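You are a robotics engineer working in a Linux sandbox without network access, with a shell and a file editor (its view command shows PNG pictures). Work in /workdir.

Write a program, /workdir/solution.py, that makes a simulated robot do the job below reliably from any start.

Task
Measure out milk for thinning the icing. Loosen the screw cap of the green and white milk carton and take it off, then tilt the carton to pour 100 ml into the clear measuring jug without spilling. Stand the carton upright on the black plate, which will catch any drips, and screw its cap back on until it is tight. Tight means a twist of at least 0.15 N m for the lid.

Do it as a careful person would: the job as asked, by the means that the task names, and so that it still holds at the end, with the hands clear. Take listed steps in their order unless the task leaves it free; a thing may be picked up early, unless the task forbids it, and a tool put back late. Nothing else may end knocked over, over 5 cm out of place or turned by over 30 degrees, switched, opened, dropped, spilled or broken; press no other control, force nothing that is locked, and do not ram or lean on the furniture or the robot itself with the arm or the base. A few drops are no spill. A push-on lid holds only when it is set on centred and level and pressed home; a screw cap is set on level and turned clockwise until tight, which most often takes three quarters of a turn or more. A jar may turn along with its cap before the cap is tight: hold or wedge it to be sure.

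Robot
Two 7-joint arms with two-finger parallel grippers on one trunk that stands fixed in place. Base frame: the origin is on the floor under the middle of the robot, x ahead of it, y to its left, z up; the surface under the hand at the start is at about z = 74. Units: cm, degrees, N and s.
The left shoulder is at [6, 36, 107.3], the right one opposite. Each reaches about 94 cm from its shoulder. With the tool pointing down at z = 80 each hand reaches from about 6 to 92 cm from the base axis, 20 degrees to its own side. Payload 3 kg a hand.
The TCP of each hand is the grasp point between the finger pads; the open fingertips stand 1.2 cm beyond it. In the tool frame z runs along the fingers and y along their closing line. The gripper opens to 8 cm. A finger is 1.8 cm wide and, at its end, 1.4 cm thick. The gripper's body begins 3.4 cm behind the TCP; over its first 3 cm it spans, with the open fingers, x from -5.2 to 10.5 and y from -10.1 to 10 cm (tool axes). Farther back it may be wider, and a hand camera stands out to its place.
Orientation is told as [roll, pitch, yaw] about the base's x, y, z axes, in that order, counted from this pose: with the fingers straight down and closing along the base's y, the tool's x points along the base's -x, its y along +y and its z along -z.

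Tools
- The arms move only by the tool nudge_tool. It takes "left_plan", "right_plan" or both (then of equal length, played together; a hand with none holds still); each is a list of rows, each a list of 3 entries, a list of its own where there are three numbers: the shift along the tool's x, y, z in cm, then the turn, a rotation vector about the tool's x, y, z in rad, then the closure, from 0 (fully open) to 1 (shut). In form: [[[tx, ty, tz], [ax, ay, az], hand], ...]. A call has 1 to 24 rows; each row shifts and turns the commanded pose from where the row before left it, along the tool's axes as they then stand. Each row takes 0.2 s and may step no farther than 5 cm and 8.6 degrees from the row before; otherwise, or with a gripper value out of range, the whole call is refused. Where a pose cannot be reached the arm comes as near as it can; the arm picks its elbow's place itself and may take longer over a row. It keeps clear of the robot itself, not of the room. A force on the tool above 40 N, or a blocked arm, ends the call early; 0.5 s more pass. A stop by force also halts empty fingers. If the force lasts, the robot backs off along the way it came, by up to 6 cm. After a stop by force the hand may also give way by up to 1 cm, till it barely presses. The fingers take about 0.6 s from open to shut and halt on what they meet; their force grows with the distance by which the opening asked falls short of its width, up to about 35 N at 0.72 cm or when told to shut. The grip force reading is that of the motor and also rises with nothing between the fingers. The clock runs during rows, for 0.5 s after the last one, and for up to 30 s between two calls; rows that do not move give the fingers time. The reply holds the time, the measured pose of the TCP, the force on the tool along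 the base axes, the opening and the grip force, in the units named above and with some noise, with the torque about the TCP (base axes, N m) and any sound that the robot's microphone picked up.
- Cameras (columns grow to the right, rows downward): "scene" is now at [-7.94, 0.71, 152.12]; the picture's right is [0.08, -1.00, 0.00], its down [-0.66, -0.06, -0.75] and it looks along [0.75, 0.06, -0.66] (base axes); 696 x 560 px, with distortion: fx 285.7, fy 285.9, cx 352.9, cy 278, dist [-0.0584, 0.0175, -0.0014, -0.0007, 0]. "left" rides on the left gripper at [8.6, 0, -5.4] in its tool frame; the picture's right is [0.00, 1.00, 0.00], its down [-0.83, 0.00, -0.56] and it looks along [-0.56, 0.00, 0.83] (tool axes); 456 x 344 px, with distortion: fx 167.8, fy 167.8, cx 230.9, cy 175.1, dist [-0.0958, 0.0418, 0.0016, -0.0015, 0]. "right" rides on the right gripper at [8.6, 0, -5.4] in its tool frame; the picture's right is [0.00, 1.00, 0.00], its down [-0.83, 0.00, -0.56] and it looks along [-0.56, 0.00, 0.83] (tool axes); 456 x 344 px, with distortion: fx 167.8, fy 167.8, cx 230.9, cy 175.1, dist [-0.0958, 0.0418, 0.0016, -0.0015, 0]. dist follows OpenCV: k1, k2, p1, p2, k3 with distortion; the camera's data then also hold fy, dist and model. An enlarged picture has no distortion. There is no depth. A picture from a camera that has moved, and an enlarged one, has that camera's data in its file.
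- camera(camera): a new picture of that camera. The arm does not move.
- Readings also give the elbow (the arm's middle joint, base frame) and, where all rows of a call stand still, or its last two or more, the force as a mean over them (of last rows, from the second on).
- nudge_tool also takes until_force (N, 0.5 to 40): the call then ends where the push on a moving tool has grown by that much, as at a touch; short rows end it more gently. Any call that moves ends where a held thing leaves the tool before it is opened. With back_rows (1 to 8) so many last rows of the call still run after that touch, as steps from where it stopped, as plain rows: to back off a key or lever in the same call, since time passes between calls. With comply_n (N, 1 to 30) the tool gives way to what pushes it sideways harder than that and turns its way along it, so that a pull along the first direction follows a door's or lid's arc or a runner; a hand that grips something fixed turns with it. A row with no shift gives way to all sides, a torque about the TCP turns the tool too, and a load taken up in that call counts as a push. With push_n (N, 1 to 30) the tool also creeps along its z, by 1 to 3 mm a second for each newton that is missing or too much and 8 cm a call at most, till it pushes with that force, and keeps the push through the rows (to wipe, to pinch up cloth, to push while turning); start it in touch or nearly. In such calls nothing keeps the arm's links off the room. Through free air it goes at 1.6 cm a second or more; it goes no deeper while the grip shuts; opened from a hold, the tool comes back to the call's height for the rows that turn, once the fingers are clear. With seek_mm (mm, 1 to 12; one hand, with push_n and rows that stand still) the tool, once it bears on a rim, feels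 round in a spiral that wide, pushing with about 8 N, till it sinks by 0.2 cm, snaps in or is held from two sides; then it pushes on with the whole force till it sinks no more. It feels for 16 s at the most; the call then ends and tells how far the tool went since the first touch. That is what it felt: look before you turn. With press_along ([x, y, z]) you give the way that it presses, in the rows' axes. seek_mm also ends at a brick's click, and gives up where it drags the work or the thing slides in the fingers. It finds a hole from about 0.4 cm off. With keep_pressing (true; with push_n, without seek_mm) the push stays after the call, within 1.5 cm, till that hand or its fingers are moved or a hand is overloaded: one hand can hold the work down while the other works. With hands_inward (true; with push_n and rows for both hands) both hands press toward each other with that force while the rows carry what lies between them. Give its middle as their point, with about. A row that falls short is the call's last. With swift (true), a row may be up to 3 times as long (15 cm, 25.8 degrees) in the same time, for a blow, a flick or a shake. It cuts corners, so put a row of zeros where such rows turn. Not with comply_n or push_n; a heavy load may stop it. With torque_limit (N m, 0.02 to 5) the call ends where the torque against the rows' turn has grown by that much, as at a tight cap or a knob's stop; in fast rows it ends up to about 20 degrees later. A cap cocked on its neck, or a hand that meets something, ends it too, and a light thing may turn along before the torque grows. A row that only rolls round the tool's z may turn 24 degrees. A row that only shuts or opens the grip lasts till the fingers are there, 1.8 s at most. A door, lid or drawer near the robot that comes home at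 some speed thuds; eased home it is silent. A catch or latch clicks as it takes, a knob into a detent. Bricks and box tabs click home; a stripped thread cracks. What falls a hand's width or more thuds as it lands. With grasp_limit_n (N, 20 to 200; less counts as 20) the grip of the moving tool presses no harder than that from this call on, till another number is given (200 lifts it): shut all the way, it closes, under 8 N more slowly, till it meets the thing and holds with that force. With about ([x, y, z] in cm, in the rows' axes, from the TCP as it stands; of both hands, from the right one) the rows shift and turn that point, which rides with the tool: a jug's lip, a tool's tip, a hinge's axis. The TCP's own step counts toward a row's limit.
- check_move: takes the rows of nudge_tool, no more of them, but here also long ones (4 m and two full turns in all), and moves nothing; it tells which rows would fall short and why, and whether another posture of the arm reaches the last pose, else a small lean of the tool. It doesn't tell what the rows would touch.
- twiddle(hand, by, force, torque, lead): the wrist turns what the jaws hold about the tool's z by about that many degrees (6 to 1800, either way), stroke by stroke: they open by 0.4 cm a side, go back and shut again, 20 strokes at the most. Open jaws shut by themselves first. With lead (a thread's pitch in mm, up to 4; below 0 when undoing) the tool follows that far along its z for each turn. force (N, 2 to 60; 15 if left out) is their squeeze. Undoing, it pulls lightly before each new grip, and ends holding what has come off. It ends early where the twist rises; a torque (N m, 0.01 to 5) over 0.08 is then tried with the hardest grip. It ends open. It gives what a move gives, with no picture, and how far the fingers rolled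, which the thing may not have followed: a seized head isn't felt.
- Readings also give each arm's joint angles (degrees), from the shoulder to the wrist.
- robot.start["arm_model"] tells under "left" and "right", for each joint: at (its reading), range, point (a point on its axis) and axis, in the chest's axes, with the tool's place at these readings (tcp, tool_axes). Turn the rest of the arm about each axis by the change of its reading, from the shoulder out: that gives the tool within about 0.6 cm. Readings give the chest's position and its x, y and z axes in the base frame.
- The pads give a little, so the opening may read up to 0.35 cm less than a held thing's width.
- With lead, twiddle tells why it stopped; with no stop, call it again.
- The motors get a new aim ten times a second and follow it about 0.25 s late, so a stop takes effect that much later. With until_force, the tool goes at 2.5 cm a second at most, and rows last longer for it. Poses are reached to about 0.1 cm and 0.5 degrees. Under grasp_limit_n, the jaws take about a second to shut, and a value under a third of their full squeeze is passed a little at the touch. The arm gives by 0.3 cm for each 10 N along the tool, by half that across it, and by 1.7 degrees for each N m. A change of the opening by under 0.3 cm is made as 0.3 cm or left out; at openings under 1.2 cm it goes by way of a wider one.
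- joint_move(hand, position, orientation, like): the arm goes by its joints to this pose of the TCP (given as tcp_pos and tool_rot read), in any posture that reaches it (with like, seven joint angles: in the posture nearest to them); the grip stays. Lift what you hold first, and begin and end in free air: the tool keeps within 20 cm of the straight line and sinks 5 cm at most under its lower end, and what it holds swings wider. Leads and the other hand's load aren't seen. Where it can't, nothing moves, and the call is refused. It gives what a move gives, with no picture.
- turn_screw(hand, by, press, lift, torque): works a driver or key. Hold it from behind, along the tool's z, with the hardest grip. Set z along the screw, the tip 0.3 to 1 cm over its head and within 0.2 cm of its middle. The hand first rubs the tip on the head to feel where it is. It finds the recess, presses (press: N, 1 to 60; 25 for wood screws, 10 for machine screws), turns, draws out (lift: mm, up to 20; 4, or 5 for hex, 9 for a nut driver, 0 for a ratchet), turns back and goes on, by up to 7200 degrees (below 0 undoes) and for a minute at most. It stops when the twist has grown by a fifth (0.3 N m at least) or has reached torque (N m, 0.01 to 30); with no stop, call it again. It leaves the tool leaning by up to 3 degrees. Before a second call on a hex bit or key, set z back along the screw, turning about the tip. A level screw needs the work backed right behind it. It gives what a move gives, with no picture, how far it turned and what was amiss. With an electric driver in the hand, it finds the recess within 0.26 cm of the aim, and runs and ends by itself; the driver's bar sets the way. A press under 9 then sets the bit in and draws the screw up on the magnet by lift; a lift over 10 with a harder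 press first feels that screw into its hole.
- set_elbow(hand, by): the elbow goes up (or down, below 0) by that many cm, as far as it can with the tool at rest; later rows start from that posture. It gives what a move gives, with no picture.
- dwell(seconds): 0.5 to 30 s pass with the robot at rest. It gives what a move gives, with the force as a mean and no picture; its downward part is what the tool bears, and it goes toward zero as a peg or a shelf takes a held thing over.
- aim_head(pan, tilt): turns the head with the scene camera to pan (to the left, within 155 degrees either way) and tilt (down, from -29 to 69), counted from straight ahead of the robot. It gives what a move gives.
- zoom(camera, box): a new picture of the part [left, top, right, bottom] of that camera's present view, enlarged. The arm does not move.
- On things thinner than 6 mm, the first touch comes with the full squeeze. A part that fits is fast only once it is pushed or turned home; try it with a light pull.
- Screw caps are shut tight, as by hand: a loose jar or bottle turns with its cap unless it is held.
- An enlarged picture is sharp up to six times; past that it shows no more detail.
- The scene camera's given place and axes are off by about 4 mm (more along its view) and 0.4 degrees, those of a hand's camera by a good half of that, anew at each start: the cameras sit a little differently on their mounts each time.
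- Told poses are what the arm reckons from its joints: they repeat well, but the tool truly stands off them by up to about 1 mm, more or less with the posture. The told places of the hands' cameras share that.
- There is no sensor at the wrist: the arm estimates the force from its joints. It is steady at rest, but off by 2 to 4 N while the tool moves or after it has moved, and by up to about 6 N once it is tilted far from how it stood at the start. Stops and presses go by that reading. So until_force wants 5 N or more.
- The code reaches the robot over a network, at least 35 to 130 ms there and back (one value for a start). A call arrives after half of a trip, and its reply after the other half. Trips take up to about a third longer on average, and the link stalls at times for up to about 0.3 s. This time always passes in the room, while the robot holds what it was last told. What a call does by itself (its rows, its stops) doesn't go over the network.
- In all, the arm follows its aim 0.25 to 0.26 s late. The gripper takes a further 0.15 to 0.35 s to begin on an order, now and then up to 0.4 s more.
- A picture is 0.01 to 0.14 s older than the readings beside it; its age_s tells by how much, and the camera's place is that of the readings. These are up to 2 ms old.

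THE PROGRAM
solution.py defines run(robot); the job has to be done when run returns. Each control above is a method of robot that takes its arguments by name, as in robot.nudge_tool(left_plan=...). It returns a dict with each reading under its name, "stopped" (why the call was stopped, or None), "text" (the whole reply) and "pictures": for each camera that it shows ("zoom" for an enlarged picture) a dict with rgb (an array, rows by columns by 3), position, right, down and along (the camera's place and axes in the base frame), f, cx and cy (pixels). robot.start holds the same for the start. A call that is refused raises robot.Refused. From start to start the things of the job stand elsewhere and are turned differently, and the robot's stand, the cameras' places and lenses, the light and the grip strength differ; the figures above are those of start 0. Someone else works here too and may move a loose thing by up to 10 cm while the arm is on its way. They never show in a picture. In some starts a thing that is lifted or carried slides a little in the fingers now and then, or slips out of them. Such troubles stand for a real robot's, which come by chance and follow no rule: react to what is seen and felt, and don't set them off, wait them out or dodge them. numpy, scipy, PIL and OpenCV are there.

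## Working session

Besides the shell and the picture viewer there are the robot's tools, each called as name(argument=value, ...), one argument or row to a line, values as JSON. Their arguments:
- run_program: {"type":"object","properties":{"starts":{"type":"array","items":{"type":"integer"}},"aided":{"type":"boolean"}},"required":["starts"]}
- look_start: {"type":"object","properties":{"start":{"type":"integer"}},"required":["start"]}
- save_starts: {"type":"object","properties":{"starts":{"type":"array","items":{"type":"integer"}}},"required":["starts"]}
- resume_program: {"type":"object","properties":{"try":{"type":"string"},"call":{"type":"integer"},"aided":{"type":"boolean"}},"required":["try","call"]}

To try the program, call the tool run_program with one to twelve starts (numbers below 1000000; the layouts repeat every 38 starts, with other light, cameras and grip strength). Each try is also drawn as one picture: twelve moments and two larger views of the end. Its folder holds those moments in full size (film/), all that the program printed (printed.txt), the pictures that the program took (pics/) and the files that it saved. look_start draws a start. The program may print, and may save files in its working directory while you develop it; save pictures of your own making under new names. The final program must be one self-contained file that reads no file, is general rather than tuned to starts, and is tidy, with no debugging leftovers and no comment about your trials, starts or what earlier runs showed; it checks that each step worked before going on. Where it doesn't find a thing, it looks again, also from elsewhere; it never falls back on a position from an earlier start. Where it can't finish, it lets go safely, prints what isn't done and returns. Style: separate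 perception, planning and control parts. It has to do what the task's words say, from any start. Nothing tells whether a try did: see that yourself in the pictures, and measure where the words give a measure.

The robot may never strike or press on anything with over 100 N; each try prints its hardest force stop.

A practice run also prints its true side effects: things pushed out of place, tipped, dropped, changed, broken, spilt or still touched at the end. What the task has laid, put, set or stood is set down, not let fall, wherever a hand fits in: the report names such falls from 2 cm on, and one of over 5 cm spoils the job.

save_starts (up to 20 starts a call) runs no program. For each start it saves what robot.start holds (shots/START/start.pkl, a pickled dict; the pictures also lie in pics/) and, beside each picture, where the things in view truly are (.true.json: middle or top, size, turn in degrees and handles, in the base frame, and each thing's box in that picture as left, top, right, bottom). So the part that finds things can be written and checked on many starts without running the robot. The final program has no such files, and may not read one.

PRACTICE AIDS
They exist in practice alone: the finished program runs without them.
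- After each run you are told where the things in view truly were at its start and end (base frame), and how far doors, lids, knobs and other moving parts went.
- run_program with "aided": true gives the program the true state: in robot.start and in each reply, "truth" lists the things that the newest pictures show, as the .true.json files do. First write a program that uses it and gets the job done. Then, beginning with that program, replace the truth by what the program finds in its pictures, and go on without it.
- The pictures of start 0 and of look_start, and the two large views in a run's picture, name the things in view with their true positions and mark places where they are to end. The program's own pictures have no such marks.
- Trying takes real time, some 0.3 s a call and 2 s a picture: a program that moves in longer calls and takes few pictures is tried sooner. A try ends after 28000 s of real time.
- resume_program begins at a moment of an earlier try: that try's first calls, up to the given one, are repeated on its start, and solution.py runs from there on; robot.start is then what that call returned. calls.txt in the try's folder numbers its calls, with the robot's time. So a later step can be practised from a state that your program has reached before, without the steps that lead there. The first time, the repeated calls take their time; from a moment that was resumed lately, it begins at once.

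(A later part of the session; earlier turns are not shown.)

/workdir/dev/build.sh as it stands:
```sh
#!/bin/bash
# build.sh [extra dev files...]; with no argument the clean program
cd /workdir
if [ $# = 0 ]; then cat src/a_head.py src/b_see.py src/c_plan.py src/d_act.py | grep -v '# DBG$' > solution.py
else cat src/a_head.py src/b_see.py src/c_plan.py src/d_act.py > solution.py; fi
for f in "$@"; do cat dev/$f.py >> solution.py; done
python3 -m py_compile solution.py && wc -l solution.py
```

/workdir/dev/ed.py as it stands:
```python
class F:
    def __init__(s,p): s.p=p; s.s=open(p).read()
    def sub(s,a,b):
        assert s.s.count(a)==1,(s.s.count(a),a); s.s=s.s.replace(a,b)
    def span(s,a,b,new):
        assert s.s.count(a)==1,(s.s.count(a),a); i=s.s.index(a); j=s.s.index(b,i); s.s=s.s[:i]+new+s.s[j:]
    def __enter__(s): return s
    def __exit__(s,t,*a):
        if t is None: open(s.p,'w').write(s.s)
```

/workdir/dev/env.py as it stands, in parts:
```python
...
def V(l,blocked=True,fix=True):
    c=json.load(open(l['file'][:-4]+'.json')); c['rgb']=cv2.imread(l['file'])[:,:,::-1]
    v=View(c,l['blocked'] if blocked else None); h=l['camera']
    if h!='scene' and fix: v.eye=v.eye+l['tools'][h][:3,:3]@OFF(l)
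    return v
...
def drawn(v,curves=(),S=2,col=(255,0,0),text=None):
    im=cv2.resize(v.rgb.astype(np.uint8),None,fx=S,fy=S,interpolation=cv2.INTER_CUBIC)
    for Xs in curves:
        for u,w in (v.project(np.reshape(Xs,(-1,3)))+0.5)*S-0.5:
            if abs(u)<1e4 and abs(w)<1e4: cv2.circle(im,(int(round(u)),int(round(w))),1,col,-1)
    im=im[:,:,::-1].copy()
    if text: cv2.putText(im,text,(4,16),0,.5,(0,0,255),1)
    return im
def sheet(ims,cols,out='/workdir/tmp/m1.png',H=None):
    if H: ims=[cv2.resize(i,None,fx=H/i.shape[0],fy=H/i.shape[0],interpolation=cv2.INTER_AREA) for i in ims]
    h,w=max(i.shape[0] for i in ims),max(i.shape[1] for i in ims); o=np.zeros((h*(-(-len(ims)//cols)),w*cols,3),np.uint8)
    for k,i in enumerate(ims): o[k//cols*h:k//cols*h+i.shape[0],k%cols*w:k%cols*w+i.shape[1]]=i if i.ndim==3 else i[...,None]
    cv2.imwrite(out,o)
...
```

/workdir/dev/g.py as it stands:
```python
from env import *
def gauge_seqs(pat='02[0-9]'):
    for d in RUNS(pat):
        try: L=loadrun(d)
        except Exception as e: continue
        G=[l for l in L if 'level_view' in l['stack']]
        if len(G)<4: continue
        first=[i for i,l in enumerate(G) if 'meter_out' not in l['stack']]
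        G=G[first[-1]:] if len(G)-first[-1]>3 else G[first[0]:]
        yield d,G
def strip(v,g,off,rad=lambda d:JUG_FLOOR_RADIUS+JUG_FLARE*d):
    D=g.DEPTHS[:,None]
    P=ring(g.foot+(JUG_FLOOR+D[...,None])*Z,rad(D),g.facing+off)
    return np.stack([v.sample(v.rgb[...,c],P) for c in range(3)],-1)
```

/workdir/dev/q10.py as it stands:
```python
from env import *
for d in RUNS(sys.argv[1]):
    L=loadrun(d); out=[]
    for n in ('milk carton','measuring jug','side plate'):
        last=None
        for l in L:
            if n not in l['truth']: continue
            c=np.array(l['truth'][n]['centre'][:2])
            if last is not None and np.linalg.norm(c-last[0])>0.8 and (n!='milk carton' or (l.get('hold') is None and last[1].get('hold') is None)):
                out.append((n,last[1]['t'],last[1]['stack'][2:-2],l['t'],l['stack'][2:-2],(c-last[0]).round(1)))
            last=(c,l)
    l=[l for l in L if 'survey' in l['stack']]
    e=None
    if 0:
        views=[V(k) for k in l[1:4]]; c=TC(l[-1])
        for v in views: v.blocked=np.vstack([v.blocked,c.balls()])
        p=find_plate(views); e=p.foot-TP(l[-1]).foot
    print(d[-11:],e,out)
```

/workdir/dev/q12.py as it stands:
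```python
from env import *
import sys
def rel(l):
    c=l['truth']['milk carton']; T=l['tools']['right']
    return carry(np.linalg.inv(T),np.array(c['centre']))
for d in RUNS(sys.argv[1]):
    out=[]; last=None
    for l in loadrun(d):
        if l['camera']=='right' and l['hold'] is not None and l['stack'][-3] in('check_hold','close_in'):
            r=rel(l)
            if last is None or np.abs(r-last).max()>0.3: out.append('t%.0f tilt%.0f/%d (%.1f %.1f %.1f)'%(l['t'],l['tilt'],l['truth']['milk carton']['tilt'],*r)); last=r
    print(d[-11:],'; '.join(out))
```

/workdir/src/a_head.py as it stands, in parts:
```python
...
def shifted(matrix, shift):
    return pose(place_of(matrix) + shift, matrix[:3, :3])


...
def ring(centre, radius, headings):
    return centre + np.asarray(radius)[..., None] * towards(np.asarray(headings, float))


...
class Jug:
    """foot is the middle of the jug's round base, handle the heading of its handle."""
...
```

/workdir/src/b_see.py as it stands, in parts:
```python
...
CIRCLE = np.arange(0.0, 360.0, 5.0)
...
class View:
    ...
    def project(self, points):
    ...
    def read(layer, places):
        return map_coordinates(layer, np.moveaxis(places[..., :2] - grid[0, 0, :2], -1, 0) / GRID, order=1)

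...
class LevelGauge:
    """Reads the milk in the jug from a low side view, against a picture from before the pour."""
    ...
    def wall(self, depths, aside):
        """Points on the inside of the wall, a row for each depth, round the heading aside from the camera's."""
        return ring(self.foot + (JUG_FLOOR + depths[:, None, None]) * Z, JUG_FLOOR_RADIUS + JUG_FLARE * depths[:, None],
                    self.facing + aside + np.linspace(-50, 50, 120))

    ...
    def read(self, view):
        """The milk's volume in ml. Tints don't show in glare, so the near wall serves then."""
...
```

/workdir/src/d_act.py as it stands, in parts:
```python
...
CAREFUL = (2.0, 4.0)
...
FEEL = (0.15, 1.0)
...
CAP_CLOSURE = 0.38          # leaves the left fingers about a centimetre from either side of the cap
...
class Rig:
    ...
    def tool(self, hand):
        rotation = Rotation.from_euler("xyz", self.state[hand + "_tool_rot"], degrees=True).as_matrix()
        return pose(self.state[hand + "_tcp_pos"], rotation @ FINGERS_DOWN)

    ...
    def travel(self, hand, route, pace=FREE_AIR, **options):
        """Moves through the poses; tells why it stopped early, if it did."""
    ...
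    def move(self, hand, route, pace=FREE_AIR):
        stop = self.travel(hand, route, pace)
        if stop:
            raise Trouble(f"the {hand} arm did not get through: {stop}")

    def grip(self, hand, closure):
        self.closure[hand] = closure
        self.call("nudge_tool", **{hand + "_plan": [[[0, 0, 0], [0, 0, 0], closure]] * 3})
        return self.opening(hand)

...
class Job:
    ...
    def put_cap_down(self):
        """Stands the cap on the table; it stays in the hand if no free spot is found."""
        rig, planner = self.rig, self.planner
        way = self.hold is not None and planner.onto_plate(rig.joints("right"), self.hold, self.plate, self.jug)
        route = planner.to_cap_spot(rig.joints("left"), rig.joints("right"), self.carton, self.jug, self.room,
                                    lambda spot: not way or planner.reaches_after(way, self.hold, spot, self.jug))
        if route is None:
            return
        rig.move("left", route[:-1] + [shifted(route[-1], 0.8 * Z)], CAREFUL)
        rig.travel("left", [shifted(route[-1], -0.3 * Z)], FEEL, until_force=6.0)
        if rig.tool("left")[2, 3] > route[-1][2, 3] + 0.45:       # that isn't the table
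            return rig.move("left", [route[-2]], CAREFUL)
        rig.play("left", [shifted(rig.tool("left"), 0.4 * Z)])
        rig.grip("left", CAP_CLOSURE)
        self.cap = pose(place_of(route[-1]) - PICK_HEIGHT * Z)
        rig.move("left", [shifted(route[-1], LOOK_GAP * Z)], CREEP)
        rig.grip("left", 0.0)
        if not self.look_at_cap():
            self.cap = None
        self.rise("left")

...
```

```bash
cd /workdir; cp solution.py dev/sol_026.py; sed 's/  */ /g' runs/026_start159/printed.txt | grep -n -m1 -B7 -A4 "stops so far" | cut -c1-420; cd dev; python3 q10.py 026; python3 q12.py 026; grep -c "!!" ../runs/026*/printed.txt; grep " read " ../runs/026_start126/printed.txt | awk '{printf "%s@%s ", $3,$6}'
```

```text
26- nudge_tool 46.3 left [65.0, -1.8, 97.67] q [ -4 42 48 86 -33 67 -72] F [0.15, -0.21, 0.5] M [0.1, -0.03, 0.13] o 2.64 
27- twiddle 76.2 left [64.91, -1.91, 98.55] q [ 26 32 9 86 -5 63 103] F [-0.2, 0.1, -0.3] M [-0.1, -0.19, 0.1] o 2.64 ['fingers rolled: -371.0', 'strokes: 4', 'stopped: it has come off its thread and is still held']
28- nudge_tool 79.1 left [64.91, -1.84, 103.6] q [ 26 30 9 82 -4 69 103] F [0.8, -1.2, -1.4] M [0.05, 0.08, 0.01] o 2.64 
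29- nudge_tool 83.7 left [64.94, -1.84, 103.64] q [ 12 32 26 82 -14 70 -14] F [0.6, -1.1, -0.2] M [0.18, -0.03, 0.12] o 2.64 
30- 83.7 unscrew None None [1.05 0.47] TRUE lid [65.0, -1.9] y-38 t1 z[102.4, 103.6]
31- nudge_tool 94.7 left [51.16, 24.93, 104.06] q [ -7 -13 21 137 5 55 -88] F [1.4, -1.5, -0.7] M [0.16, 0.08, 0.08] o 2.64 
32- nudge_tool 99.0 left [50.01, 26.88, 76.05] q [ -3 25 11 144 -20 12 -75] F [1.0, -1.6, -0.1] M [0.17, 0.04, 0.04] o 2.64 
33: nudge_tool 101.4 left [50.03, 26.95, 75.24] q [ -1 26 9 143 -21 12 -74] F [-0.4, 1.7, 0.8] M [-0.1, -0.1, 0.12] o 2.64 ['stops so far: 1, the hardest at 40 N', 'stopped in row 10 (left hand): the force on the tool passed its limit at 40 N (the readings are from after the stop); the commanded pose is now the measured one']
34- nudge_tool 102.2 left [50.05, 26.91, 75.57] q [ -2 26 9 143 -21 12 -74] F [-0.3, 0.1, -1.0] M [0.01, -0.1, 0.03] o 2.64 ['stops so far: 1, the hardest at 40 N']
35- nudge_tool 103.8 left [50.05, 26.9, 75.62] q [ -2 26 9 143 -21 12 -74] F [-0.36, 0.44, -0.23] M [0.0, -0.07, 0.02] o 4.92 ['stops so far: 1, the hardest at 40 N']
36- nudge_tool 106.4 left [49.98, 27.05, 81.25] q [ -8 16 17 146 -14 19 -80] F [0.9, -0.3, -0.7] M [0.07, 0.12, 0.01] o 4.92 ['stops so far: 1, the hardest at 40 N']
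37- nudge_tool 108.0 left [49.98, 27.04, 81.24] q [ -8 16 17 146 -14 19 -80] F [0.84, -0.44, -0.6] M [0.08, 0.14, 0.02] o 7.99 ['stops so far: 1, the hardest at 40 N']
26_start126 None []
26_start152 None []
26_start153 None []
26_start154 None []
26_start155 None []
26_start156 None []
26_start157 None []
26_start158 None []
26_start159 None []
26_start160 None []
26_start161 None []
26_start162 None []
26_start126 t30 tilt0/0 (3.2 -0.1 -0.0); t274 tilt0/0 (2.9 -0.1 0.0); t293 tilt0/0 (3.2 -0.1 0.1)
26_start152 t47 tilt0/0 (3.2 0.0 0.0)
26_start153 t31 tilt0/0 (3.2 -0.0 0.1)
26_start154 t31 tilt0/0 (3.2 -0.0 0.0)
26_start155 t44 tilt0/0 (-8.6 0.1 0.4); t216 tilt0/0 (3.2 0.0 0.1)
26_start156 t32 tilt0/0 (3.1 -0.0 0.1)
26_start157 t31 tilt0/0 (3.2 -0.0 -0.0)
26_start158 t32 tilt0/0 (3.2 0.1 0.1)
26_start159 t32 tilt0/0 (3.1 0.0 0.1)
26_start160 t31 tilt0/0 (3.2 0.1 0.1)
26_start161 t31 tilt0/0 (3.2 -0.0 0.1)
26_start162 t30 tilt0/0 (-8.7 0.0 0.1); t70 tilt0/0 (3.2 -0.0 0.0)
../runs/026_start126/printed.txt:0
../runs/026_start152/printed.txt:0
../runs/026_start153/printed.txt:0
../runs/026_start154/printed.txt:0
../runs/026_start155/printed.txt:3
../runs/026_start156/printed.txt:0
../runs/026_start157/printed.txt:0
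../runs/026_start158/printed.txt:0
../runs/026_start159/printed.txt:0
../runs/026_start160/printed.txt:0
../runs/026_start161/printed.txt:0
../runs/026_start162/printed.txt:0
0.0@56.37 0.0@63.38 0.0@68.07 0.0@68.07 0.0@71.38 0.0@71.38 0.0@73.85 0.0@73.85 0.0@75.74 0.0@75.74 0.0@77.24 0.0@77.24 0.0@78.47 0.0@78.47 0.0@79.49 0.0@79.49 0.0@80.49 0.0@80.49 0.0@81.49 0.0@81.49 23.2@82.50 0.0@82.50 20.3@82.50 27.5@82.50 24.6@82.50 18.8@82.50 26.1@83.51 36.3@83.51 50.9@83.51 48.0@83.51 52.4@83.51 52.4@83.51 59.7@84.28 61.2@84.28 64.2@84.28 67.1@84.28 77.5@84.28 74.5@84.28 73.0@84.28 81.9@84.28 79.0@84.28 80.4@84.28 83.4@84.54 87.9@84.54 87.9@84.54 90.8@84.54 90.8@84.54 90.8@84.73 90.8@84.73 90.8@84.73 92.3@84.73 104.3@76.73 
```

```bash
cd /workdir; sed 's/  */ /g' runs/026_start155/printed.txt | grep -v "^ nudge\|read \|check_hold\|joint_move" | cut -c1-190 | head -40;  sed 's/  */ /g' runs/026_start155/printed.txt | grep -B6 -A3 -m1 "!!" | cut -c1-200; cd dev; python3 - <<'E'
from g import *
ims=[]
for d,G in gauge_seqs('026'):
    g=LevelGauge(V(G[0]),Jug(*G[0]['jug'])); v=V(G[-1]); r=g.read(v)
    P=np.vstack([ring(g.foot+h*Z,5.8,CIRCLE) for h in(-0.3,3.6)])
    p=v.project(P); a,b=p.min(0).astype(int).clip(0),p.max(0).astype(int)
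    im=drawn(v,[g.wall(np.array([1.34]),0)[:,::12],g.wall(np.array([1.34]),180)[:,::12]],2)[2*a[1]:2*b[1],2*a[0]:2*b[0]]
    if v.axes[2,1]>0: im=im[::-1,::-1]
    im=cv2.resize(im,(440,240)).copy(); cv2.putText(im,'%s %.0f'%(d[-12:].split('/')[-1].replace('start',''),r),(2,12),0,.5,(0,0,255),1)
    ims.append(im)
sheet(ims[:6],3)
E
```

```text
 . find_jug Jug(foot=array([ 57., -36., 74.]), handle=0.0) [0.85 0.57]
 5.9 survey Carton(foot=array([ 68.14, -20.65, 74. ]), yaw=-3.0850835409452673) Jug(foot=array([ 57.27, -36.06, 74. ]), handle=-6.0) Plate(foot=array([58.02, 12.66, 74. ])) TRUE milk [68.1, 
 16.6 look_at_carton True Carton(foot=array([ 68.08, -20.44, 74. ]), yaw=-2.7835674064710627) TRUE milk [68.1, -20.6] y178 t0 z[74.0, 97.3]
 18.6 look_at_carton True Carton(foot=array([ 68.05, -20.49, 74. ]), yaw=-2.305422564162871) TRUE milk [68.1, -20.6] y178 t0 z[74.0, 97.3]
 . fit_face None [0.8 0.57]
 26.9 close_in Carton(foot=array([ 68.05, -20.49, 74. ]), yaw=-2.305422564162871) h20.3 -> False 8.0 TRUE milk [68.1, -20.6] y178 t0 z[74.0, 97.3]
 28.7 look_at_carton True Carton(foot=array([ 68.06, -20.43, 74. ]), yaw=-2.583074398974552) TRUE milk [68.1, -20.6] y178 t0 z[74.0, 97.3]
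 30.7 look_at_carton True Carton(foot=array([ 68.07, -20.48, 74. ]), yaw=-2.366526929356988) TRUE milk [68.1, -20.6] y178 t0 z[74.0, 97.3]
 . fit_face [ 68.17 -20.41 74. ] [0.82 0.57]
 . fit_face [ 68.17 -20.45 74. ] [0.88 0.57]
 43.7 close_in Carton(foot=array([ 67.77, -20.43, 74. ]), yaw=np.float64(-2.3665269293569864)) h20.3 -> True 6.75 TRUE milk [68.1, -20.5] y178 t0 z[74.0, 97.3]
 43.7 pour_with_gauge side 1 heading -14 detour 0.0
 54.3 let_go 
 62.3 look_at_carton True Carton(foot=array([ 67.87, -20.57, 74. ]), yaw=87.11663636621574) TRUE milk [67.9, -20.7] y177 t0 z[74.0, 97.3]
 68.3 look_at_carton True Carton(foot=array([ 67.9 , -20.55, 74. ]), yaw=86.71872082371067) TRUE milk [67.9, -20.7] y177 t0 z[74.0, 97.3]
 70.3 look_at_carton True Carton(foot=array([ 67.86, -20.58, 74. ]), yaw=-3.207721105639214) TRUE milk [67.9, -20.7] y177 t0 z[74.0, 97.3]
 . fit_face [ 67.86 -20.54 74. ] [0.81 0.57]
 . fit_face [ 68.17 -20.48 74. ] [0.86 0.57]
 83.1 close_in Carton(foot=array([ 67.77, -20.45, 74. ]), yaw=np.float64(-3.207721105639216)) h20.3 -> True 6.75 TRUE milk [67.9, -20.6] y177 t0 z[74.0, 97.4]
 83.1 pour_with_gauge side 1 heading -14 detour 0.0
 94.1 let_go 
 102.9 look_at_carton True Carton(foot=array([ 67.69, -20.51, 74. ]), yaw=86.42795550291814) TRUE milk [67.7, -20.7] y177 t0 z[74.0, 97.3]
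 109.1 look_at_carton True Carton(foot=array([ 67.7 , -20.53, 74. ]), yaw=86.6192331913589) TRUE milk [67.7, -20.7] y177 t0 z[74.0, 97.3]
 111.2 look_at_carton True Carton(foot=array([ 67.69, -20.55, 74. ]), yaw=86.64244302197005) TRUE milk [67.7, -20.7] y177 t0 z[74.0, 97.3]
 . fit_face None [0.79 0.57]
 119.5 close_in Carton(foot=array([ 67.69, -20.55, 74. ]), yaw=86.64244302197005) h20.3 -> False 8.0 TRUE milk [67.7, -20.7] y177 t0 z[74.0, 97.3]
 121.3 look_at_carton True Carton(foot=array([ 67.69, -20.49, 74. ]), yaw=86.58141343451594) TRUE milk [67.7, -20.7] y177 t0 z[74.0, 97.3]
 123.3 look_at_carton True Carton(foot=array([ 67.68, -20.58, 74. ]), yaw=-3.419836463463663) TRUE milk [67.7, -20.7] y177 t0 z[74.0, 97.3]
 . fit_face [ 67.78 -20.5 74. ] [0.79 0.57]
 . fit_face [ 67.78 -20.5 74. ] [0.9 0.57]
 136.2 close_in Carton(foot=array([ 67.38, -20.48, 74. ]), yaw=np.float64(-3.4198364634636604)) h20.3 -> True 6.75 TRUE milk [67.7, -20.6] y177 t0 z[74.0, 97.3]
 136.2 pour_with_gauge side 1 heading -14 detour 0.0
 146.8 let_go 
 154.8 look_at_carton True Carton(foot=array([ 67.52, -20.65, 74. ]), yaw=86.68375485288266) TRUE milk [67.6, -20.8] y177 t0 z[74.0, 97.3]
 163.1 look_at_carton True Carton(foot=array([ 67.54, -20.66, 74. ]), yaw=86.62956940236123) TRUE milk [67.6, -20.8] y177 t0 z[74.0, 97.3]
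 165.1 look_at_carton True Carton(foot=array([ 67.51, -20.71, 74. ]), yaw=86.71992214243934) TRUE milk [67.6, -20.8] y177 t0 z[74.0, 97.3]
 . fit_face [ 67.62 -20.67 74. ] [0.85 0.57]
 . fit_face [ 67.72 -20.68 74. ] [0.89 0.57]
 178.0 close_in Carton(foot=array([ 67.32, -20.66, 74. ]), yaw=np.float64(-3.2800778575606557)) h20.3 -> True 6.75 TRUE milk [67.6, -20.8] y177 t0 z[74.0, 97.3]
 178.0 pour_with_gauge side 1 heading -14 detour 0.0
 nudge_tool 40.0 right [66.77, -20.46, 94.25] q [ 78 38 -57 131 -147 52 13] F [-3.4, -0.9, -1.0] M [0.12, -0.19, 0.08] o 8.0 
 nudge_tool 42.1 right [67.77, -20.4, 94.38] q [ 77 39 -56 129 -147 52 14] F [-0.2, -1.1, -1.1] M [0.0, -0.14, -0.03] o 8.0 
 nudge_tool 43.7 right [67.73, -20.43, 94.35] q [ 77 39 -56 129 -147 52 14] F [-1.01, -0.44, -1.68] M [0.22, -0.25, -0.11] o 6.75 
 43.7 close_in Carton(foot=array([ 67.77, -20.43, 74. ]), yaw=np.float64(-2.3665269293569864)) h20.3 -> True 6.75 TRUE milk [68.1, -20.5] y178 t0 z[74.0, 97.3]
 43.7 pour_with_gauge side 1 heading -14 detour 0.0
 nudge_tool 47.2 right [65.65, -19.27, 98.83] q [ 86 31 -64 133 -142 48 4] F [-1.4, -2.4, -0.4] M [-0.04, -0.12, 0.09] o 0.0 ['stopped in row 6 (right hand): the held thing left the tool; the commande
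!! check_hold Slipped()
 nudge_tool 49.1 right [65.68, -19.28, 98.82] q [ 86 31 -64 133 -142 48 4] F [-0.59, -1.57, -0.41] M [0.01, -0.15, -0.01] o 8.0 
 nudge_tool 52.5 right [56.17, -18.31, 98.92] q [ 108 16 -77 150 -137 60 -6] F [-1.7, 0.3, -1.6] M [0.2, -0.31, -0.18] o 8.0 
 nudge_tool 54.3 right [56.27, -18.4, 113.98] q [ 144 34 -122 144 -136 30 -10] F [-2.4, -1.2, 0.5] M [-0.09, -0.09, -0.17] o 8.0 
```

View /workdir/tmp/m1.png

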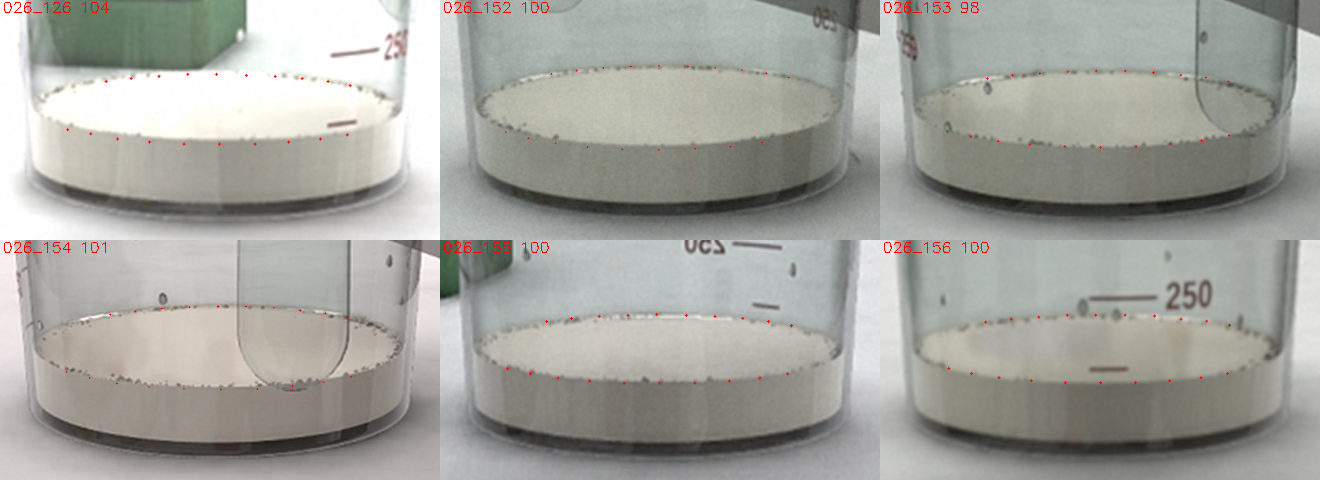

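```bash
cd /workdir/dev; python3 - <<'E'
from ed import F
with F('/workdir/src/d_act.py') as f:
    f.span("""        rig.move("left", route[:-1] + [shifted(route[-1], 0.8 * Z)], CAREFUL)""","""        rig.grip("left", CAP_CLOSURE)
        self.cap = pose""","""        rig.move("left", route[:-1] + [shifted(route[-1], 1.2 * Z)], CAREFUL)
        rig.travel("left", [shifted(route[-1], 0.25 * Z)], FEEL, until_force=6.0)       # the fingertips stay off the table
        if rig.tool("left")[2, 3] > route[-1][2, 3] + 0.55:
            return rig.move("left", [route[-2]], CAREFUL)
""")
E
./build.sh dbg
```

```text
2144 solution.py
```

run_program(
  starts=[163,164,165,166,167,168,169,170,171,172,173,174],
  aided=true,
)

```text
start 163: the program ran to its end; ended at 493 s after 344 calls; force stops 0; side effects: none; picture: runs/027_start163/film.png
truly, at the start (base frame, cm): milk carton middle [73.4, -9.5, 85.6], turned 97.0 degrees; measuring jug middle [76.3, -30.7, 81.2], turned 97.0 degrees; side plate middle [63.2, 11.4, 75.0], turned 7.0 degrees; lid middle [73.4, -9.5, 97.1], turned 97.0 degrees
truly, at the end (base frame, cm): milk carton middle [63.4, 11.5, 86.3], turned 86.0 degrees; measuring jug middle [76.3, -30.7, 81.2], turned 97.0 degrees; side plate middle [63.2, 11.4, 75.0], turned 6.0 degrees; lid middle [63.4, 11.5, 97.7], turned -11.0 degrees
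6] q [107  21 -55 114 -98  55 -47] F [2.4, -0.8, -0.2] M [-0.25, -0.1, -0.14] o 7.96 
 492.4 look_at_carton True Carton(foot=array([63.36, 11.6 , 74.6 ]), yaw=85.47862055897002) TRUE milk [63.4, 11.5] y86 t0 z[74.6, 97.9]
 492.4 look_at_plate Plate(foot=array([63.17, 11.43, 74.  ])) same True TRUE side [63.2, 11.4] y6 t0 z[74.0, 76.0]
 492.4 stands_on_plate True
DONE
                                                                                                                                                                                                                                                                                                                                                                                                                                                                                                                                                                                                                                                                                                                                                                                                                                                                                                                                                                                                                                                                                                                                                                                                                                                                                                                                                                                                                                                                                                                                                                                                                                                                                                                                                                                                                                                                                                                                                                                                                                                                                                              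                                                                      .
END [] 100 ml at 85.2 492.4

start 164: the program ran to its end; ended at 375 s after 248 calls; force stops 0; side effects: none; picture: runs/027_start164/film.png
truly, at the start (base frame, cm): milk carton middle [60.5, -1.8, 85.6], turned -38.0 degrees; measuring jug middle [69.6, -33.4, 81.2], turned -112.0 degrees; side plate middle [76.5, 18.2, 75.0], turned -91.0 degrees; lid middle [60.5, -1.8, 97.1], turned -39.0 degrees
truly, at the end (base frame, cm): milk carton middle [77.3, 18.7, 86.3], turned 22.0 degrees; measuring jug middle [69.6, -33.4, 81.2], turned -112.0 degrees; side plate middle [76.5, 18.2, 75.0], turned -91.0 degrees; lid middle [77.3, 18.7, 97.7], turned -85.0 degrees; teaspoon middle [63.0, 33.5, 74.7], turned -180.0 degrees
 64   31  -29   88 -140   26  -22] F [-0.9, -2.4, 0.4] M [0.17, 0.01, 0.29] o 7.99 
 374.7 look_at_carton True Carton(foot=array([77.25, 18.75, 74.6 ]), yaw=22.359514488936853) TRUE milk [77.3, 18.7] y22 t0 z[74.6, 97.9]
 374.7 look_at_plate Plate(foot=array([76.86, 18.51, 74.  ])) same True TRUE side [76.5, 18.2] y-91 t0 z[74.0, 76.0]
 374.7 stands_on_plate True
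DONE
                                                                                                                                                                                                                                                                                                                                                                                                                                                                                                                                                                                                                                                                                                                                                                                                                                                                                                                                                                                                                                                                                                                                                                                                                                                                                                                                                                                                                                                                                                                                                                                                                                                                                                                                                                                                                                                                                                                                                                                                                                                                                                                                                                                    .
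END [] 98 ml at 86.0 374.7

start 165: the program ran to its end; ended at 375 s after 224 calls; force stops 0; side effects: none; picture: runs/027_start165/film.png
truly, at the start (base frame, cm): milk carton middle [53.3, 15.3, 85.6], turned 111.0 degrees; measuring jug middle [61.4, -30.6, 81.2], turned -158.0 degrees; side plate middle [69.0, 19.0, 75.0], turned 90.0 degrees; lid middle [53.3, 15.3, 97.1], turned 111.0 degrees; teaspoon middle [63.0, 33.5, 74.7], turned -180.0 degrees; teaspoon middle [61.2, 37.1, 74.7], turned 178.0 degrees; teaspoon middle [63.4, 40.7, 74.7], turned 176.0 degrees
truly, at the end (base frame, cm): milk carton middle [69.2, 18.7, 86.3], turned 87.0 degrees; measuring jug middle [61.4, -30.6, 81.2], turned -158.0 degrees; side plate middle [69.0, 19.0, 75.0], turned 90.0 degrees; lid middle [69.2, 18.7, 97.7], turned 86.0 degrees; teaspoon middle [63.0, 33.5, 74.7], turned -180.0 degrees; teaspoon middle [61.2, 37.1, 74.7], turned 178.0 degrees
 70   28  -17   94 -102   59  -54] F [3.7, -0.5, -0.9] M [0.1, -0.18, 0.15] o 7.94 
 374.0 look_at_carton True Carton(foot=array([69.28, 18.7 , 74.6 ]), yaw=-2.9371533495183213) TRUE milk [69.2, 18.7] y87 t0 z[74.6, 97.9]
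 374.0 look_at_plate Plate(foot=array([68.9 , 18.77, 74.  ])) same True TRUE side [69.0, 19.0] y90 t0 z[74.0, 76.0]
 374.0 stands_on_plate True
DONE
                                                                                                                                                                                                                                                                                                                                                                                                                                                                                                                                                                                                                                                                                                                                                                                                                                                                                                                                                                                                                                                                                                                                                                                                                                                                                                                                                                                                                                                                                                                                                                                                                                                                                                                                                                                                                                                                                                                                                                                                                                                                                                                                                                                    .
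END [] 97 ml at 81.6 374.0

start 166: the program ran to its end; ended at 390 s after 264 calls; force stops 0; side effects: none; picture: runs/027_start166/film.png
truly, at the start (base frame, cm): milk carton middle [54.1, -2.2, 85.6], turned -4.0 degrees; measuring jug middle [59.5, -35.8, 81.2], turned -144.0 degrees; side plate middle [63.2, 24.4, 75.0], turned 85.0 degrees; lid middle [54.1, -2.2, 97.1], turned -4.0 degrees
truly, at the end (base frame, cm): milk carton middle [59.2, -10.4, 85.6], turned -14.0 degrees; measuring jug middle [59.5, -35.8, 81.2], turned -144.0 degrees; side plate middle [63.2, 24.4, 75.0], turned 85.0 degrees; lid middle [63.2, 7.5, 74.5], turned 161.0 degrees; wiping cloth middle [84.2, 3.8, 74.1], its own corners [[92.6, -5.2, 74.2], [93.1, 11.7, 74.2], [76.3, 12.4, 74.1], [75.8, -4.4, 74.1]], 100% lying open; teaspoon middle [63.0, 38.5, 74.7], turned -180.0 degrees; baking case of sugar pearls middle [91.2, -11.7, 75.5], turned 90.0 degrees; teaspoon middle [61.2, 42.1, 74.7], turned 178.0 degrees; baking case of rainbow sprinkles middle [87.4, -19.7, 75.5], turned 90.0 degrees; pan of teal food paint middle [98.4, 20.0, 74.7], turned 78.0 degrees; teaspoon middle [63.4, 45.7, 74.7], turned 176.0 degrees; portion cup of gold sugar shapes middle [98.4, -13.3, 75.5], turned 90.0 degrees; portion cup of pink sugar crystals middle [97.5, -17.7, 75.5], turned 90.0 degrees; portion cup of black sugar middle [94.7, -21.7, 75.5], turned 90.0 degrees; pan of pink food paint middle [101.0, 28.2, 74.7], turned 98.0 degrees; pan of yellow food paint middle [97.8, 34.7, 74.7], turned 115.0 degrees
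.2, 7.5] y161 t0 z[74.0, 75.1]
    nudge_tool 389.7 left [63.17, 7.55, 75.43] q [ 15  45  12 104 -15  33 -81] F [-0.92, 0.67, 1.03] M [-0.26, 0.03, -0.13] o 7.97 
!! pick_cap Trouble('the cap could not be picked up')
Not done: stand the carton on the plate, screw the cap on tight (the cap could not be picked up)
                                                                                                                                                                                                                                                                                                                                                                                                                                                                                                                                                                                                                                                                                                                                                                                                                                                                                                                                                                                                                                                                                                                                                                                                                                                                                                                                                                                                                                                                                                                                                                                                                                                                                                                                                                                                                                                                                                                                                                                                                                                                                                                                                                      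              .
END ['stand the carton on the plate', 'screw the cap on tight'] 97 ml at 85.0 389.7

start 167: the program ran to its end; ended at 416 s after 262 calls; force stops 0; side effects: none; picture: runs/027_start167/film.png
truly, at the start (base frame, cm): milk carton middle [69.8, -13.8, 85.6], turned -151.0 degrees; measuring jug middle [56.6, -34.7, 81.2], turned -143.0 degrees; side plate middle [64.3, 5.3, 75.0], turned 84.0 degrees; lid middle [69.8, -13.8, 97.1], turned -151.0 degrees
truly, at the end (base frame, cm): milk carton middle [63.7, 5.6, 86.3], turned -98.0 degrees; measuring jug middle [56.6, -34.7, 81.2], turned -143.0 degrees; side plate middle [64.3, 5.3, 75.0], turned 84.0 degrees; lid middle [63.7, 5.6, 97.7], turned 167.0 degrees
 [ 105   13  -53  120 -102   62  -46] F [0.5, -0.8, -1.6] M [0.08, -0.11, -0.23] o 7.94 
 415.7 look_at_carton True Carton(foot=array([63.72,  5.41, 74.6 ]), yaw=81.599127663845) TRUE milk [63.7, 5.6] y-98 t0 z[74.6, 97.9]
 415.7 look_at_plate Plate(foot=array([63.53,  5.47, 74.  ])) same True TRUE side [64.3, 5.3] y84 t0 z[74.0, 76.0]
 415.7 stands_on_plate True
DONE
                                                                                                                                                                                                                                                                                                                                                                                                                                                                                                                                                                                                                                                                                                                                                                                                                                                                                                                                                                                                                                                                                                                                                                                                                                                                                      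                                                                                                                                                                                                                                                                                                                                                                                                                                                                                                                                                                                                                                                                                                                                                                                                                                                                                              .
END [] 97 ml at 83.2 415.7

start 168: the program ran to its end; ended at 378 s after 230 calls; force stops 0; side effects: none; picture: runs/027_start168/film.png
truly, at the start (base frame, cm): milk carton middle [54.4, -2.3, 85.6], turned -34.0 degrees; measuring jug middle [60.4, -19.7, 81.2], turned -91.0 degrees; side plate middle [59.2, 18.4, 75.0], turned 14.0 degrees; lid middle [54.4, -2.3, 97.1], turned -34.0 degrees; teaspoon middle [63.0, 33.5, 74.7], turned -180.0 degrees; teaspoon middle [61.2, 37.1, 74.7], turned 178.0 degrees
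truly, at the end (base frame, cm): milk carton middle [59.3, 18.5, 86.3], turned 2.0 degrees; measuring jug middle [60.4, -19.7, 81.2], turned -91.0 degrees; side plate middle [59.3, 18.4, 75.0], turned 14.0 degrees; lid middle [59.3, 18.5, 97.7], turned -144.0 degrees; teaspoon middle [63.0, 33.5, 74.7], turned -180.0 degrees; teaspoon middle [61.2, 37.1, 74.7], turned 178.0 degrees
98   19  -39  111 -101   58  -48] F [-0.2, 2.1, -1.6] M [-0.02, -0.42, -0.22] o 7.96 
 377.7 look_at_carton True Carton(foot=array([59.31, 18.3 , 74.6 ]), yaw=2.029082135554355) TRUE milk [59.3, 18.5] y2 t0 z[74.6, 97.9]
 377.7 look_at_plate Plate(foot=array([58.9 , 18.47, 74.  ])) same True TRUE side [59.3, 18.4] y14 t0 z[74.0, 76.0]
 377.7 stands_on_plate True
DONE
                                                                                                                                                                                                                                                                                                                                                                                                                                                                                                                                                                                                                                                                                                                                                                                                                                                                                                                                                                                                                                                                                                                                                                                                                                                                                                                                                                                                                                                                                                                                                                                                                                                                                                          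                                                                                                                                                                                                                                                                                                                                                                                                                                                                          .
END [] 101 ml at 81.7 377.7

start 169: the program ran to its end; ended at 402 s after 275 calls; force stops 0; side effects: none; picture: runs/027_start169/film.png
truly, at the start (base frame, cm): milk carton middle [50.9, -6.5, 85.6], turned 156.0 degrees; measuring jug middle [67.6, -25.9, 81.2], turned 82.0 degrees; side plate middle [59.2, 14.4, 75.0], turned -6.0 degrees; lid middle [50.9, -6.5, 97.1], turned 156.0 degrees; teaspoon middle [58.0, 28.5, 74.7], turned -180.0 degrees; teaspoon middle [56.2, 32.1, 74.7], turned 178.0 degrees; teaspoon middle [58.4, 35.7, 74.7], turned 176.0 degrees
truly, at the end (base frame, cm): milk carton middle [59.0, 14.2, 86.3], turned 180.0 degrees; measuring jug middle [67.6, -25.9, 81.2], turned 82.0 degrees; side plate middle [59.3, 14.4, 75.0], turned -6.0 degrees; lid middle [59.0, 14.2, 97.7], turned 136.0 degrees; teaspoon middle [58.0, 28.5, 74.7], turned -180.0 degrees; teaspoon middle [56.2, 32.1, 74.7], turned 178.0 degrees
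  16  -48  117 -101   60  -47] F [-2.0, -1.5, -0.6] M [-0.39, 0.29, 0.11] o 7.96 
 401.2 look_at_carton True Carton(foot=array([58.96, 14.23, 74.6 ]), yaw=-0.12257566113478745) TRUE milk [59.0, 14.2] y180 t0 z[74.6, 97.9]
 401.2 look_at_plate Plate(foot=array([58.72, 14.2 , 74.  ])) same True TRUE side [59.3, 14.4] y-6 t0 z[74.0, 76.0]
 401.2 stands_on_plate True
DONE
                                                                                                                                                                                                                                                                                                                                                                                                                                                                                                                                                                                                                                                                                                                                                                                                                                                                                                                                                                                                                                                                                                                                                                                                                                                                                                                                                                                                                                                                                                                                                                                                                                                                                                                                                                                                                                                                                                                                                                                                                                                                                                             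                                                                       .
END [] 97 ml at 86.2 401.2

start 170: the program ran to its end; ended at 444 s after 290 calls; force stops 0; side effects: none; picture: runs/027_start170/film.png
truly, at the start (base frame, cm): milk carton middle [72.0, -17.7, 85.6], turned 46.0 degrees; measuring jug middle [67.8, -35.3, 81.2], turned -84.0 degrees; side plate middle [55.4, 15.8, 75.0], turned -175.0 degrees; lid middle [72.0, -17.7, 97.1], turned 46.0 degrees
truly, at the end (base frame, cm): milk carton middle [55.7, 15.9, 86.3], turned 93.0 degrees; measuring jug middle [67.8, -35.3, 81.2], turned -83.0 degrees; side plate middle [55.4, 15.8, 75.0], turned -175.0 degrees; lid middle [55.7, 15.9, 97.7], turned -68.0 degrees; teaspoon middle [58.0, 33.5, 74.7], turned -180.0 degrees; lid middle [56.0, 55.5, 80.6], turned 90.0 degrees; teaspoon middle [56.2, 37.1, 74.7], turned 178.0 degrees; teaspoon middle [58.4, 40.7, 74.7], turned 176.0 degrees
55.63, 15.8 , 74.6 ]), yaw=3.2782225130374245) TRUE milk [55.7, 15.9] y93 t0 z[74.6, 97.9]
    nudge_tool 444.1 left [56.15, 32.63, 117.49] q [  7 -11  -5 115   6  76 -92] F [0.2, -1.2, -0.9] M [0.05, 0.05, 0.01] o 8.0 
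 444.1 look_at_plate Plate(foot=array([55.42, 15.82, 74.  ])) same True TRUE side [55.4, 15.8] y-175 t0 z[74.0, 76.0]
 444.1 stands_on_plate True
DONE
                                                                                                                                                                                                                                                                                                                                                                                                                                                                                                                                                                                                                                                                                                                                                                                                                                                                                                                                                                                                                                                                                                                                                                                                                                                                                                                                                                                                                                                                                                                                                                                                                                                                                                                                                                                                                                                                                                                                                                                                                                                                                                                                                                                    .
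END [] 98 ml at 85.7 444.1

start 171: the program ran to its end; ended at 406 s after 263 calls; force stops 0; side effects: none; picture: runs/027_start171/film.png
truly, at the start (base frame, cm): milk carton middle [66.3, -6.5, 85.6], turned -173.0 degrees; measuring jug middle [67.4, -31.6, 81.2], turned 68.0 degrees; side plate middle [69.0, 14.0, 75.0], turned 90.0 degrees; lid middle [66.3, -6.5, 97.1], turned -173.0 degrees; teaspoon middle [63.0, 28.5, 74.7], turned -180.0 degrees; teaspoon middle [61.2, 32.1, 74.7], turned 178.0 degrees; teaspoon middle [63.4, 35.7, 74.7], turned 176.0 degrees; lid middle [61.0, 50.5, 80.6], turned 90.0 degrees
truly, at the end (base frame, cm): milk carton middle [69.6, 13.6, 86.3], turned 174.0 degrees; measuring jug middle [67.4, -31.6, 81.2], turned 68.0 degrees; side plate middle [69.0, 14.0, 75.0], turned 90.0 degrees; lid middle [69.6, 13.6, 97.7], turned -168.0 degrees; teaspoon middle [63.0, 28.5, 74.7], turned -180.0 degrees; teaspoon middle [61.2, 32.1, 74.7], turned 178.0 degrees; teaspoon middle [63.4, 35.7, 74.7], turned 176.0 degrees
 65   23  -12  101 -104   62  -52] F [2.5, 0.5, -0.7] M [0.23, -0.18, 0.29] o 7.96 
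 405.9 look_at_carton True Carton(foot=array([69.66, 13.62, 74.6 ]), yaw=-6.026318935967984) TRUE milk [69.6, 13.6] y174 t0 z[74.6, 97.9]
 405.9 look_at_plate Plate(foot=array([69.27, 13.56, 74.  ])) same True TRUE side [69.0, 14.0] y90 t0 z[74.0, 76.0]
 405.9 stands_on_plate True
DONE
                                                                                                                                                                                                                                                                                                                                                                                                                                                                                                                                                                                                                                                                                                                                                                                                                                                                                                                                                                                                                                                                                                                                                                                                                                                                                                                                                                                                                                                                                                                                                                                                                                                                                                                                                                                                                                                                                                                                                                                                                                                                                                                                                                                    .
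END [] 98 ml at 85.4 405.9

start 172: the program ran to its end; ended at 416 s after 269 calls; force stops 0; side effects: none; picture: runs/027_start172/film.png
truly, at the start (base frame, cm): milk carton middle [62.6, -6.4, 85.6], turned 5.0 degrees; measuring jug middle [57.5, -39.6, 81.2], turned -172.0 degrees; side plate middle [60.8, 16.2, 75.0], turned 164.0 degrees; lid middle [62.6, -6.4, 97.1], turned 5.0 degrees; teaspoon middle [63.0, 33.5, 74.7], turned -180.0 degrees
truly, at the end (base frame, cm): milk carton middle [61.5, 16.6, 86.3], turned 1.0 degrees; measuring jug middle [57.5, -39.6, 81.2], turned -172.0 degrees; side plate middle [60.9, 16.2, 75.0], turned 164.0 degrees; lid middle [61.5, 16.6, 97.7], turned -138.0 degrees; teaspoon middle [63.0, 33.5, 74.7], turned -180.0 degrees
  75   16  -16  111 -106   63  -49] F [-2.8, 3.5, -0.5] M [-0.01, 0.0, -0.39] o 7.95 
 415.2 look_at_carton True Carton(foot=array([61.29, 16.51, 74.6 ]), yaw=1.027523029407699) TRUE milk [61.5, 16.6] y1 t0 z[74.6, 97.9]
 415.2 look_at_plate Plate(foot=array([60.76, 16.37, 74.  ])) same True TRUE side [60.9, 16.2] y164 t0 z[74.0, 76.0]
 415.2 stands_on_plate True
DONE
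                                                                                                                                                                                                                                                                                                                                                                                                                                                                                                                                                                                                                                                                                                                                                                                                                                                                                                                                                                                                                                                                                                                                                                                                                                                                                                                                                                                                                                                                                                                                                                                                                                                                                                                                                                                                                                                                                                                                                                                                                                                                                                                                                                                    .
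END [] 98 ml at 81.8 415.2

start 173: the program ran to its end; ended at 304 s after 232 calls; force stops 0; side effects: none; picture: runs/027_start173/film.png
truly, at the start (base frame, cm): milk carton middle [50.4, -2.8, 85.6], turned -143.0 degrees; measuring jug middle [66.1, -27.8, 81.2], turned -179.0 degrees; side plate middle [54.0, 18.9, 75.0], turned 10.0 degrees; lid middle [50.4, -2.8, 97.1], turned -143.0 degrees; teaspoon middle [58.0, 33.5, 74.7], turned -180.0 degrees; teaspoon middle [56.2, 37.1, 74.7], turned 178.0 degrees; teaspoon middle [58.4, 40.7, 74.7], turned 176.0 degrees
truly, at the end (base frame, cm): milk carton middle [54.3, 19.2, 86.3], turned -85.0 degrees; measuring jug middle [66.1, -27.8, 81.2], turned -179.0 degrees; side plate middle [54.0, 18.9, 75.0], turned 10.0 degrees
, 18.23, 119.94] q [ 107    9  -42  114 -102   62  -55] F [2.4, -3.9, 0.4] M [-0.19, 0.24, 0.62] o 8.0 
    joint_move 304.1 right [50.17, -29.48, 120.11] q [  7 -26   0 128   4  69 -23] F [-0.8, 0.5, -0.4] M [-0.12, 0.02, -0.09] o 8.0 
!! pick_cap Trouble('the cap lies out of reach')
Not done: screw the cap on tight (the cap lies out of reach)
                                                                                                                                                                                                                                                                                                                                                                                                                                                                                                                                                                                                                                                                                                                                                                                                                                                                                                                                                                                                                                                                                                                                                                                                                                                           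                                                                                                                                                                                                                                                                                                                                                                                                                                                                                                                                                                                                                                                                                                                                                                                                                                                                                                                         .
END ['screw the cap on tight'] 98 ml at 84.6 304.1

start 174: the program ran to its end; ended at 17 s after 19 calls; force stops 0; side effects: none; picture: runs/027_start174/film.png
truly, at the start (base frame, cm): milk carton middle [70.1, 5.7, 85.6], turned -3.0 degrees; measuring jug middle [57.5, -33.0, 81.2], turned 169.0 degrees; side plate middle [65.3, 24.4, 75.0], turned -90.0 degrees; lid middle [70.1, 5.7, 97.1], turned -3.0 degrees; teaspoon middle [63.0, 38.5, 74.7], turned -180.0 degrees; teaspoon middle [61.2, 42.1, 74.7], turned 178.0 degrees
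truly, at the end (base frame, cm): milk carton middle [70.1, 5.7, 85.6], turned -3.0 degrees; measuring jug middle [57.5, -33.0, 81.2], turned 169.0 degrees; side plate middle [65.3, 24.4, 75.0], turned -90.0 degrees; lid middle [70.1, 5.7, 97.1], turned -3.0 degrees
 -0.1, -0.03] o 8.01 
       . find_jug None [0.54 0.5 ]
!! survey Trouble('the carton, the jug and the plate were not all found')
Not done: take the cap off, pour 100 ml, stand the carton on the plate, screw the cap on tight (the carton, the jug and the plate were not all found)
                                                                                                                                                                                                                                                                                                                                                                                                                                                                                                                                                                                                                                                                                                                                                                                                                                                                                                                                                                                                                                                                                                                                                                                                                                                                                                                                                                                                                                                                                                                                                                                                                                                                                                                                                                                                                                                                                                                          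                                                                                                                                                                                                                                                          .
END ['take the cap off', 'pour 100 ml', 'stand the carton on the plate', 'screw the cap on tight'] 0 ml at 45.0 16.0
```

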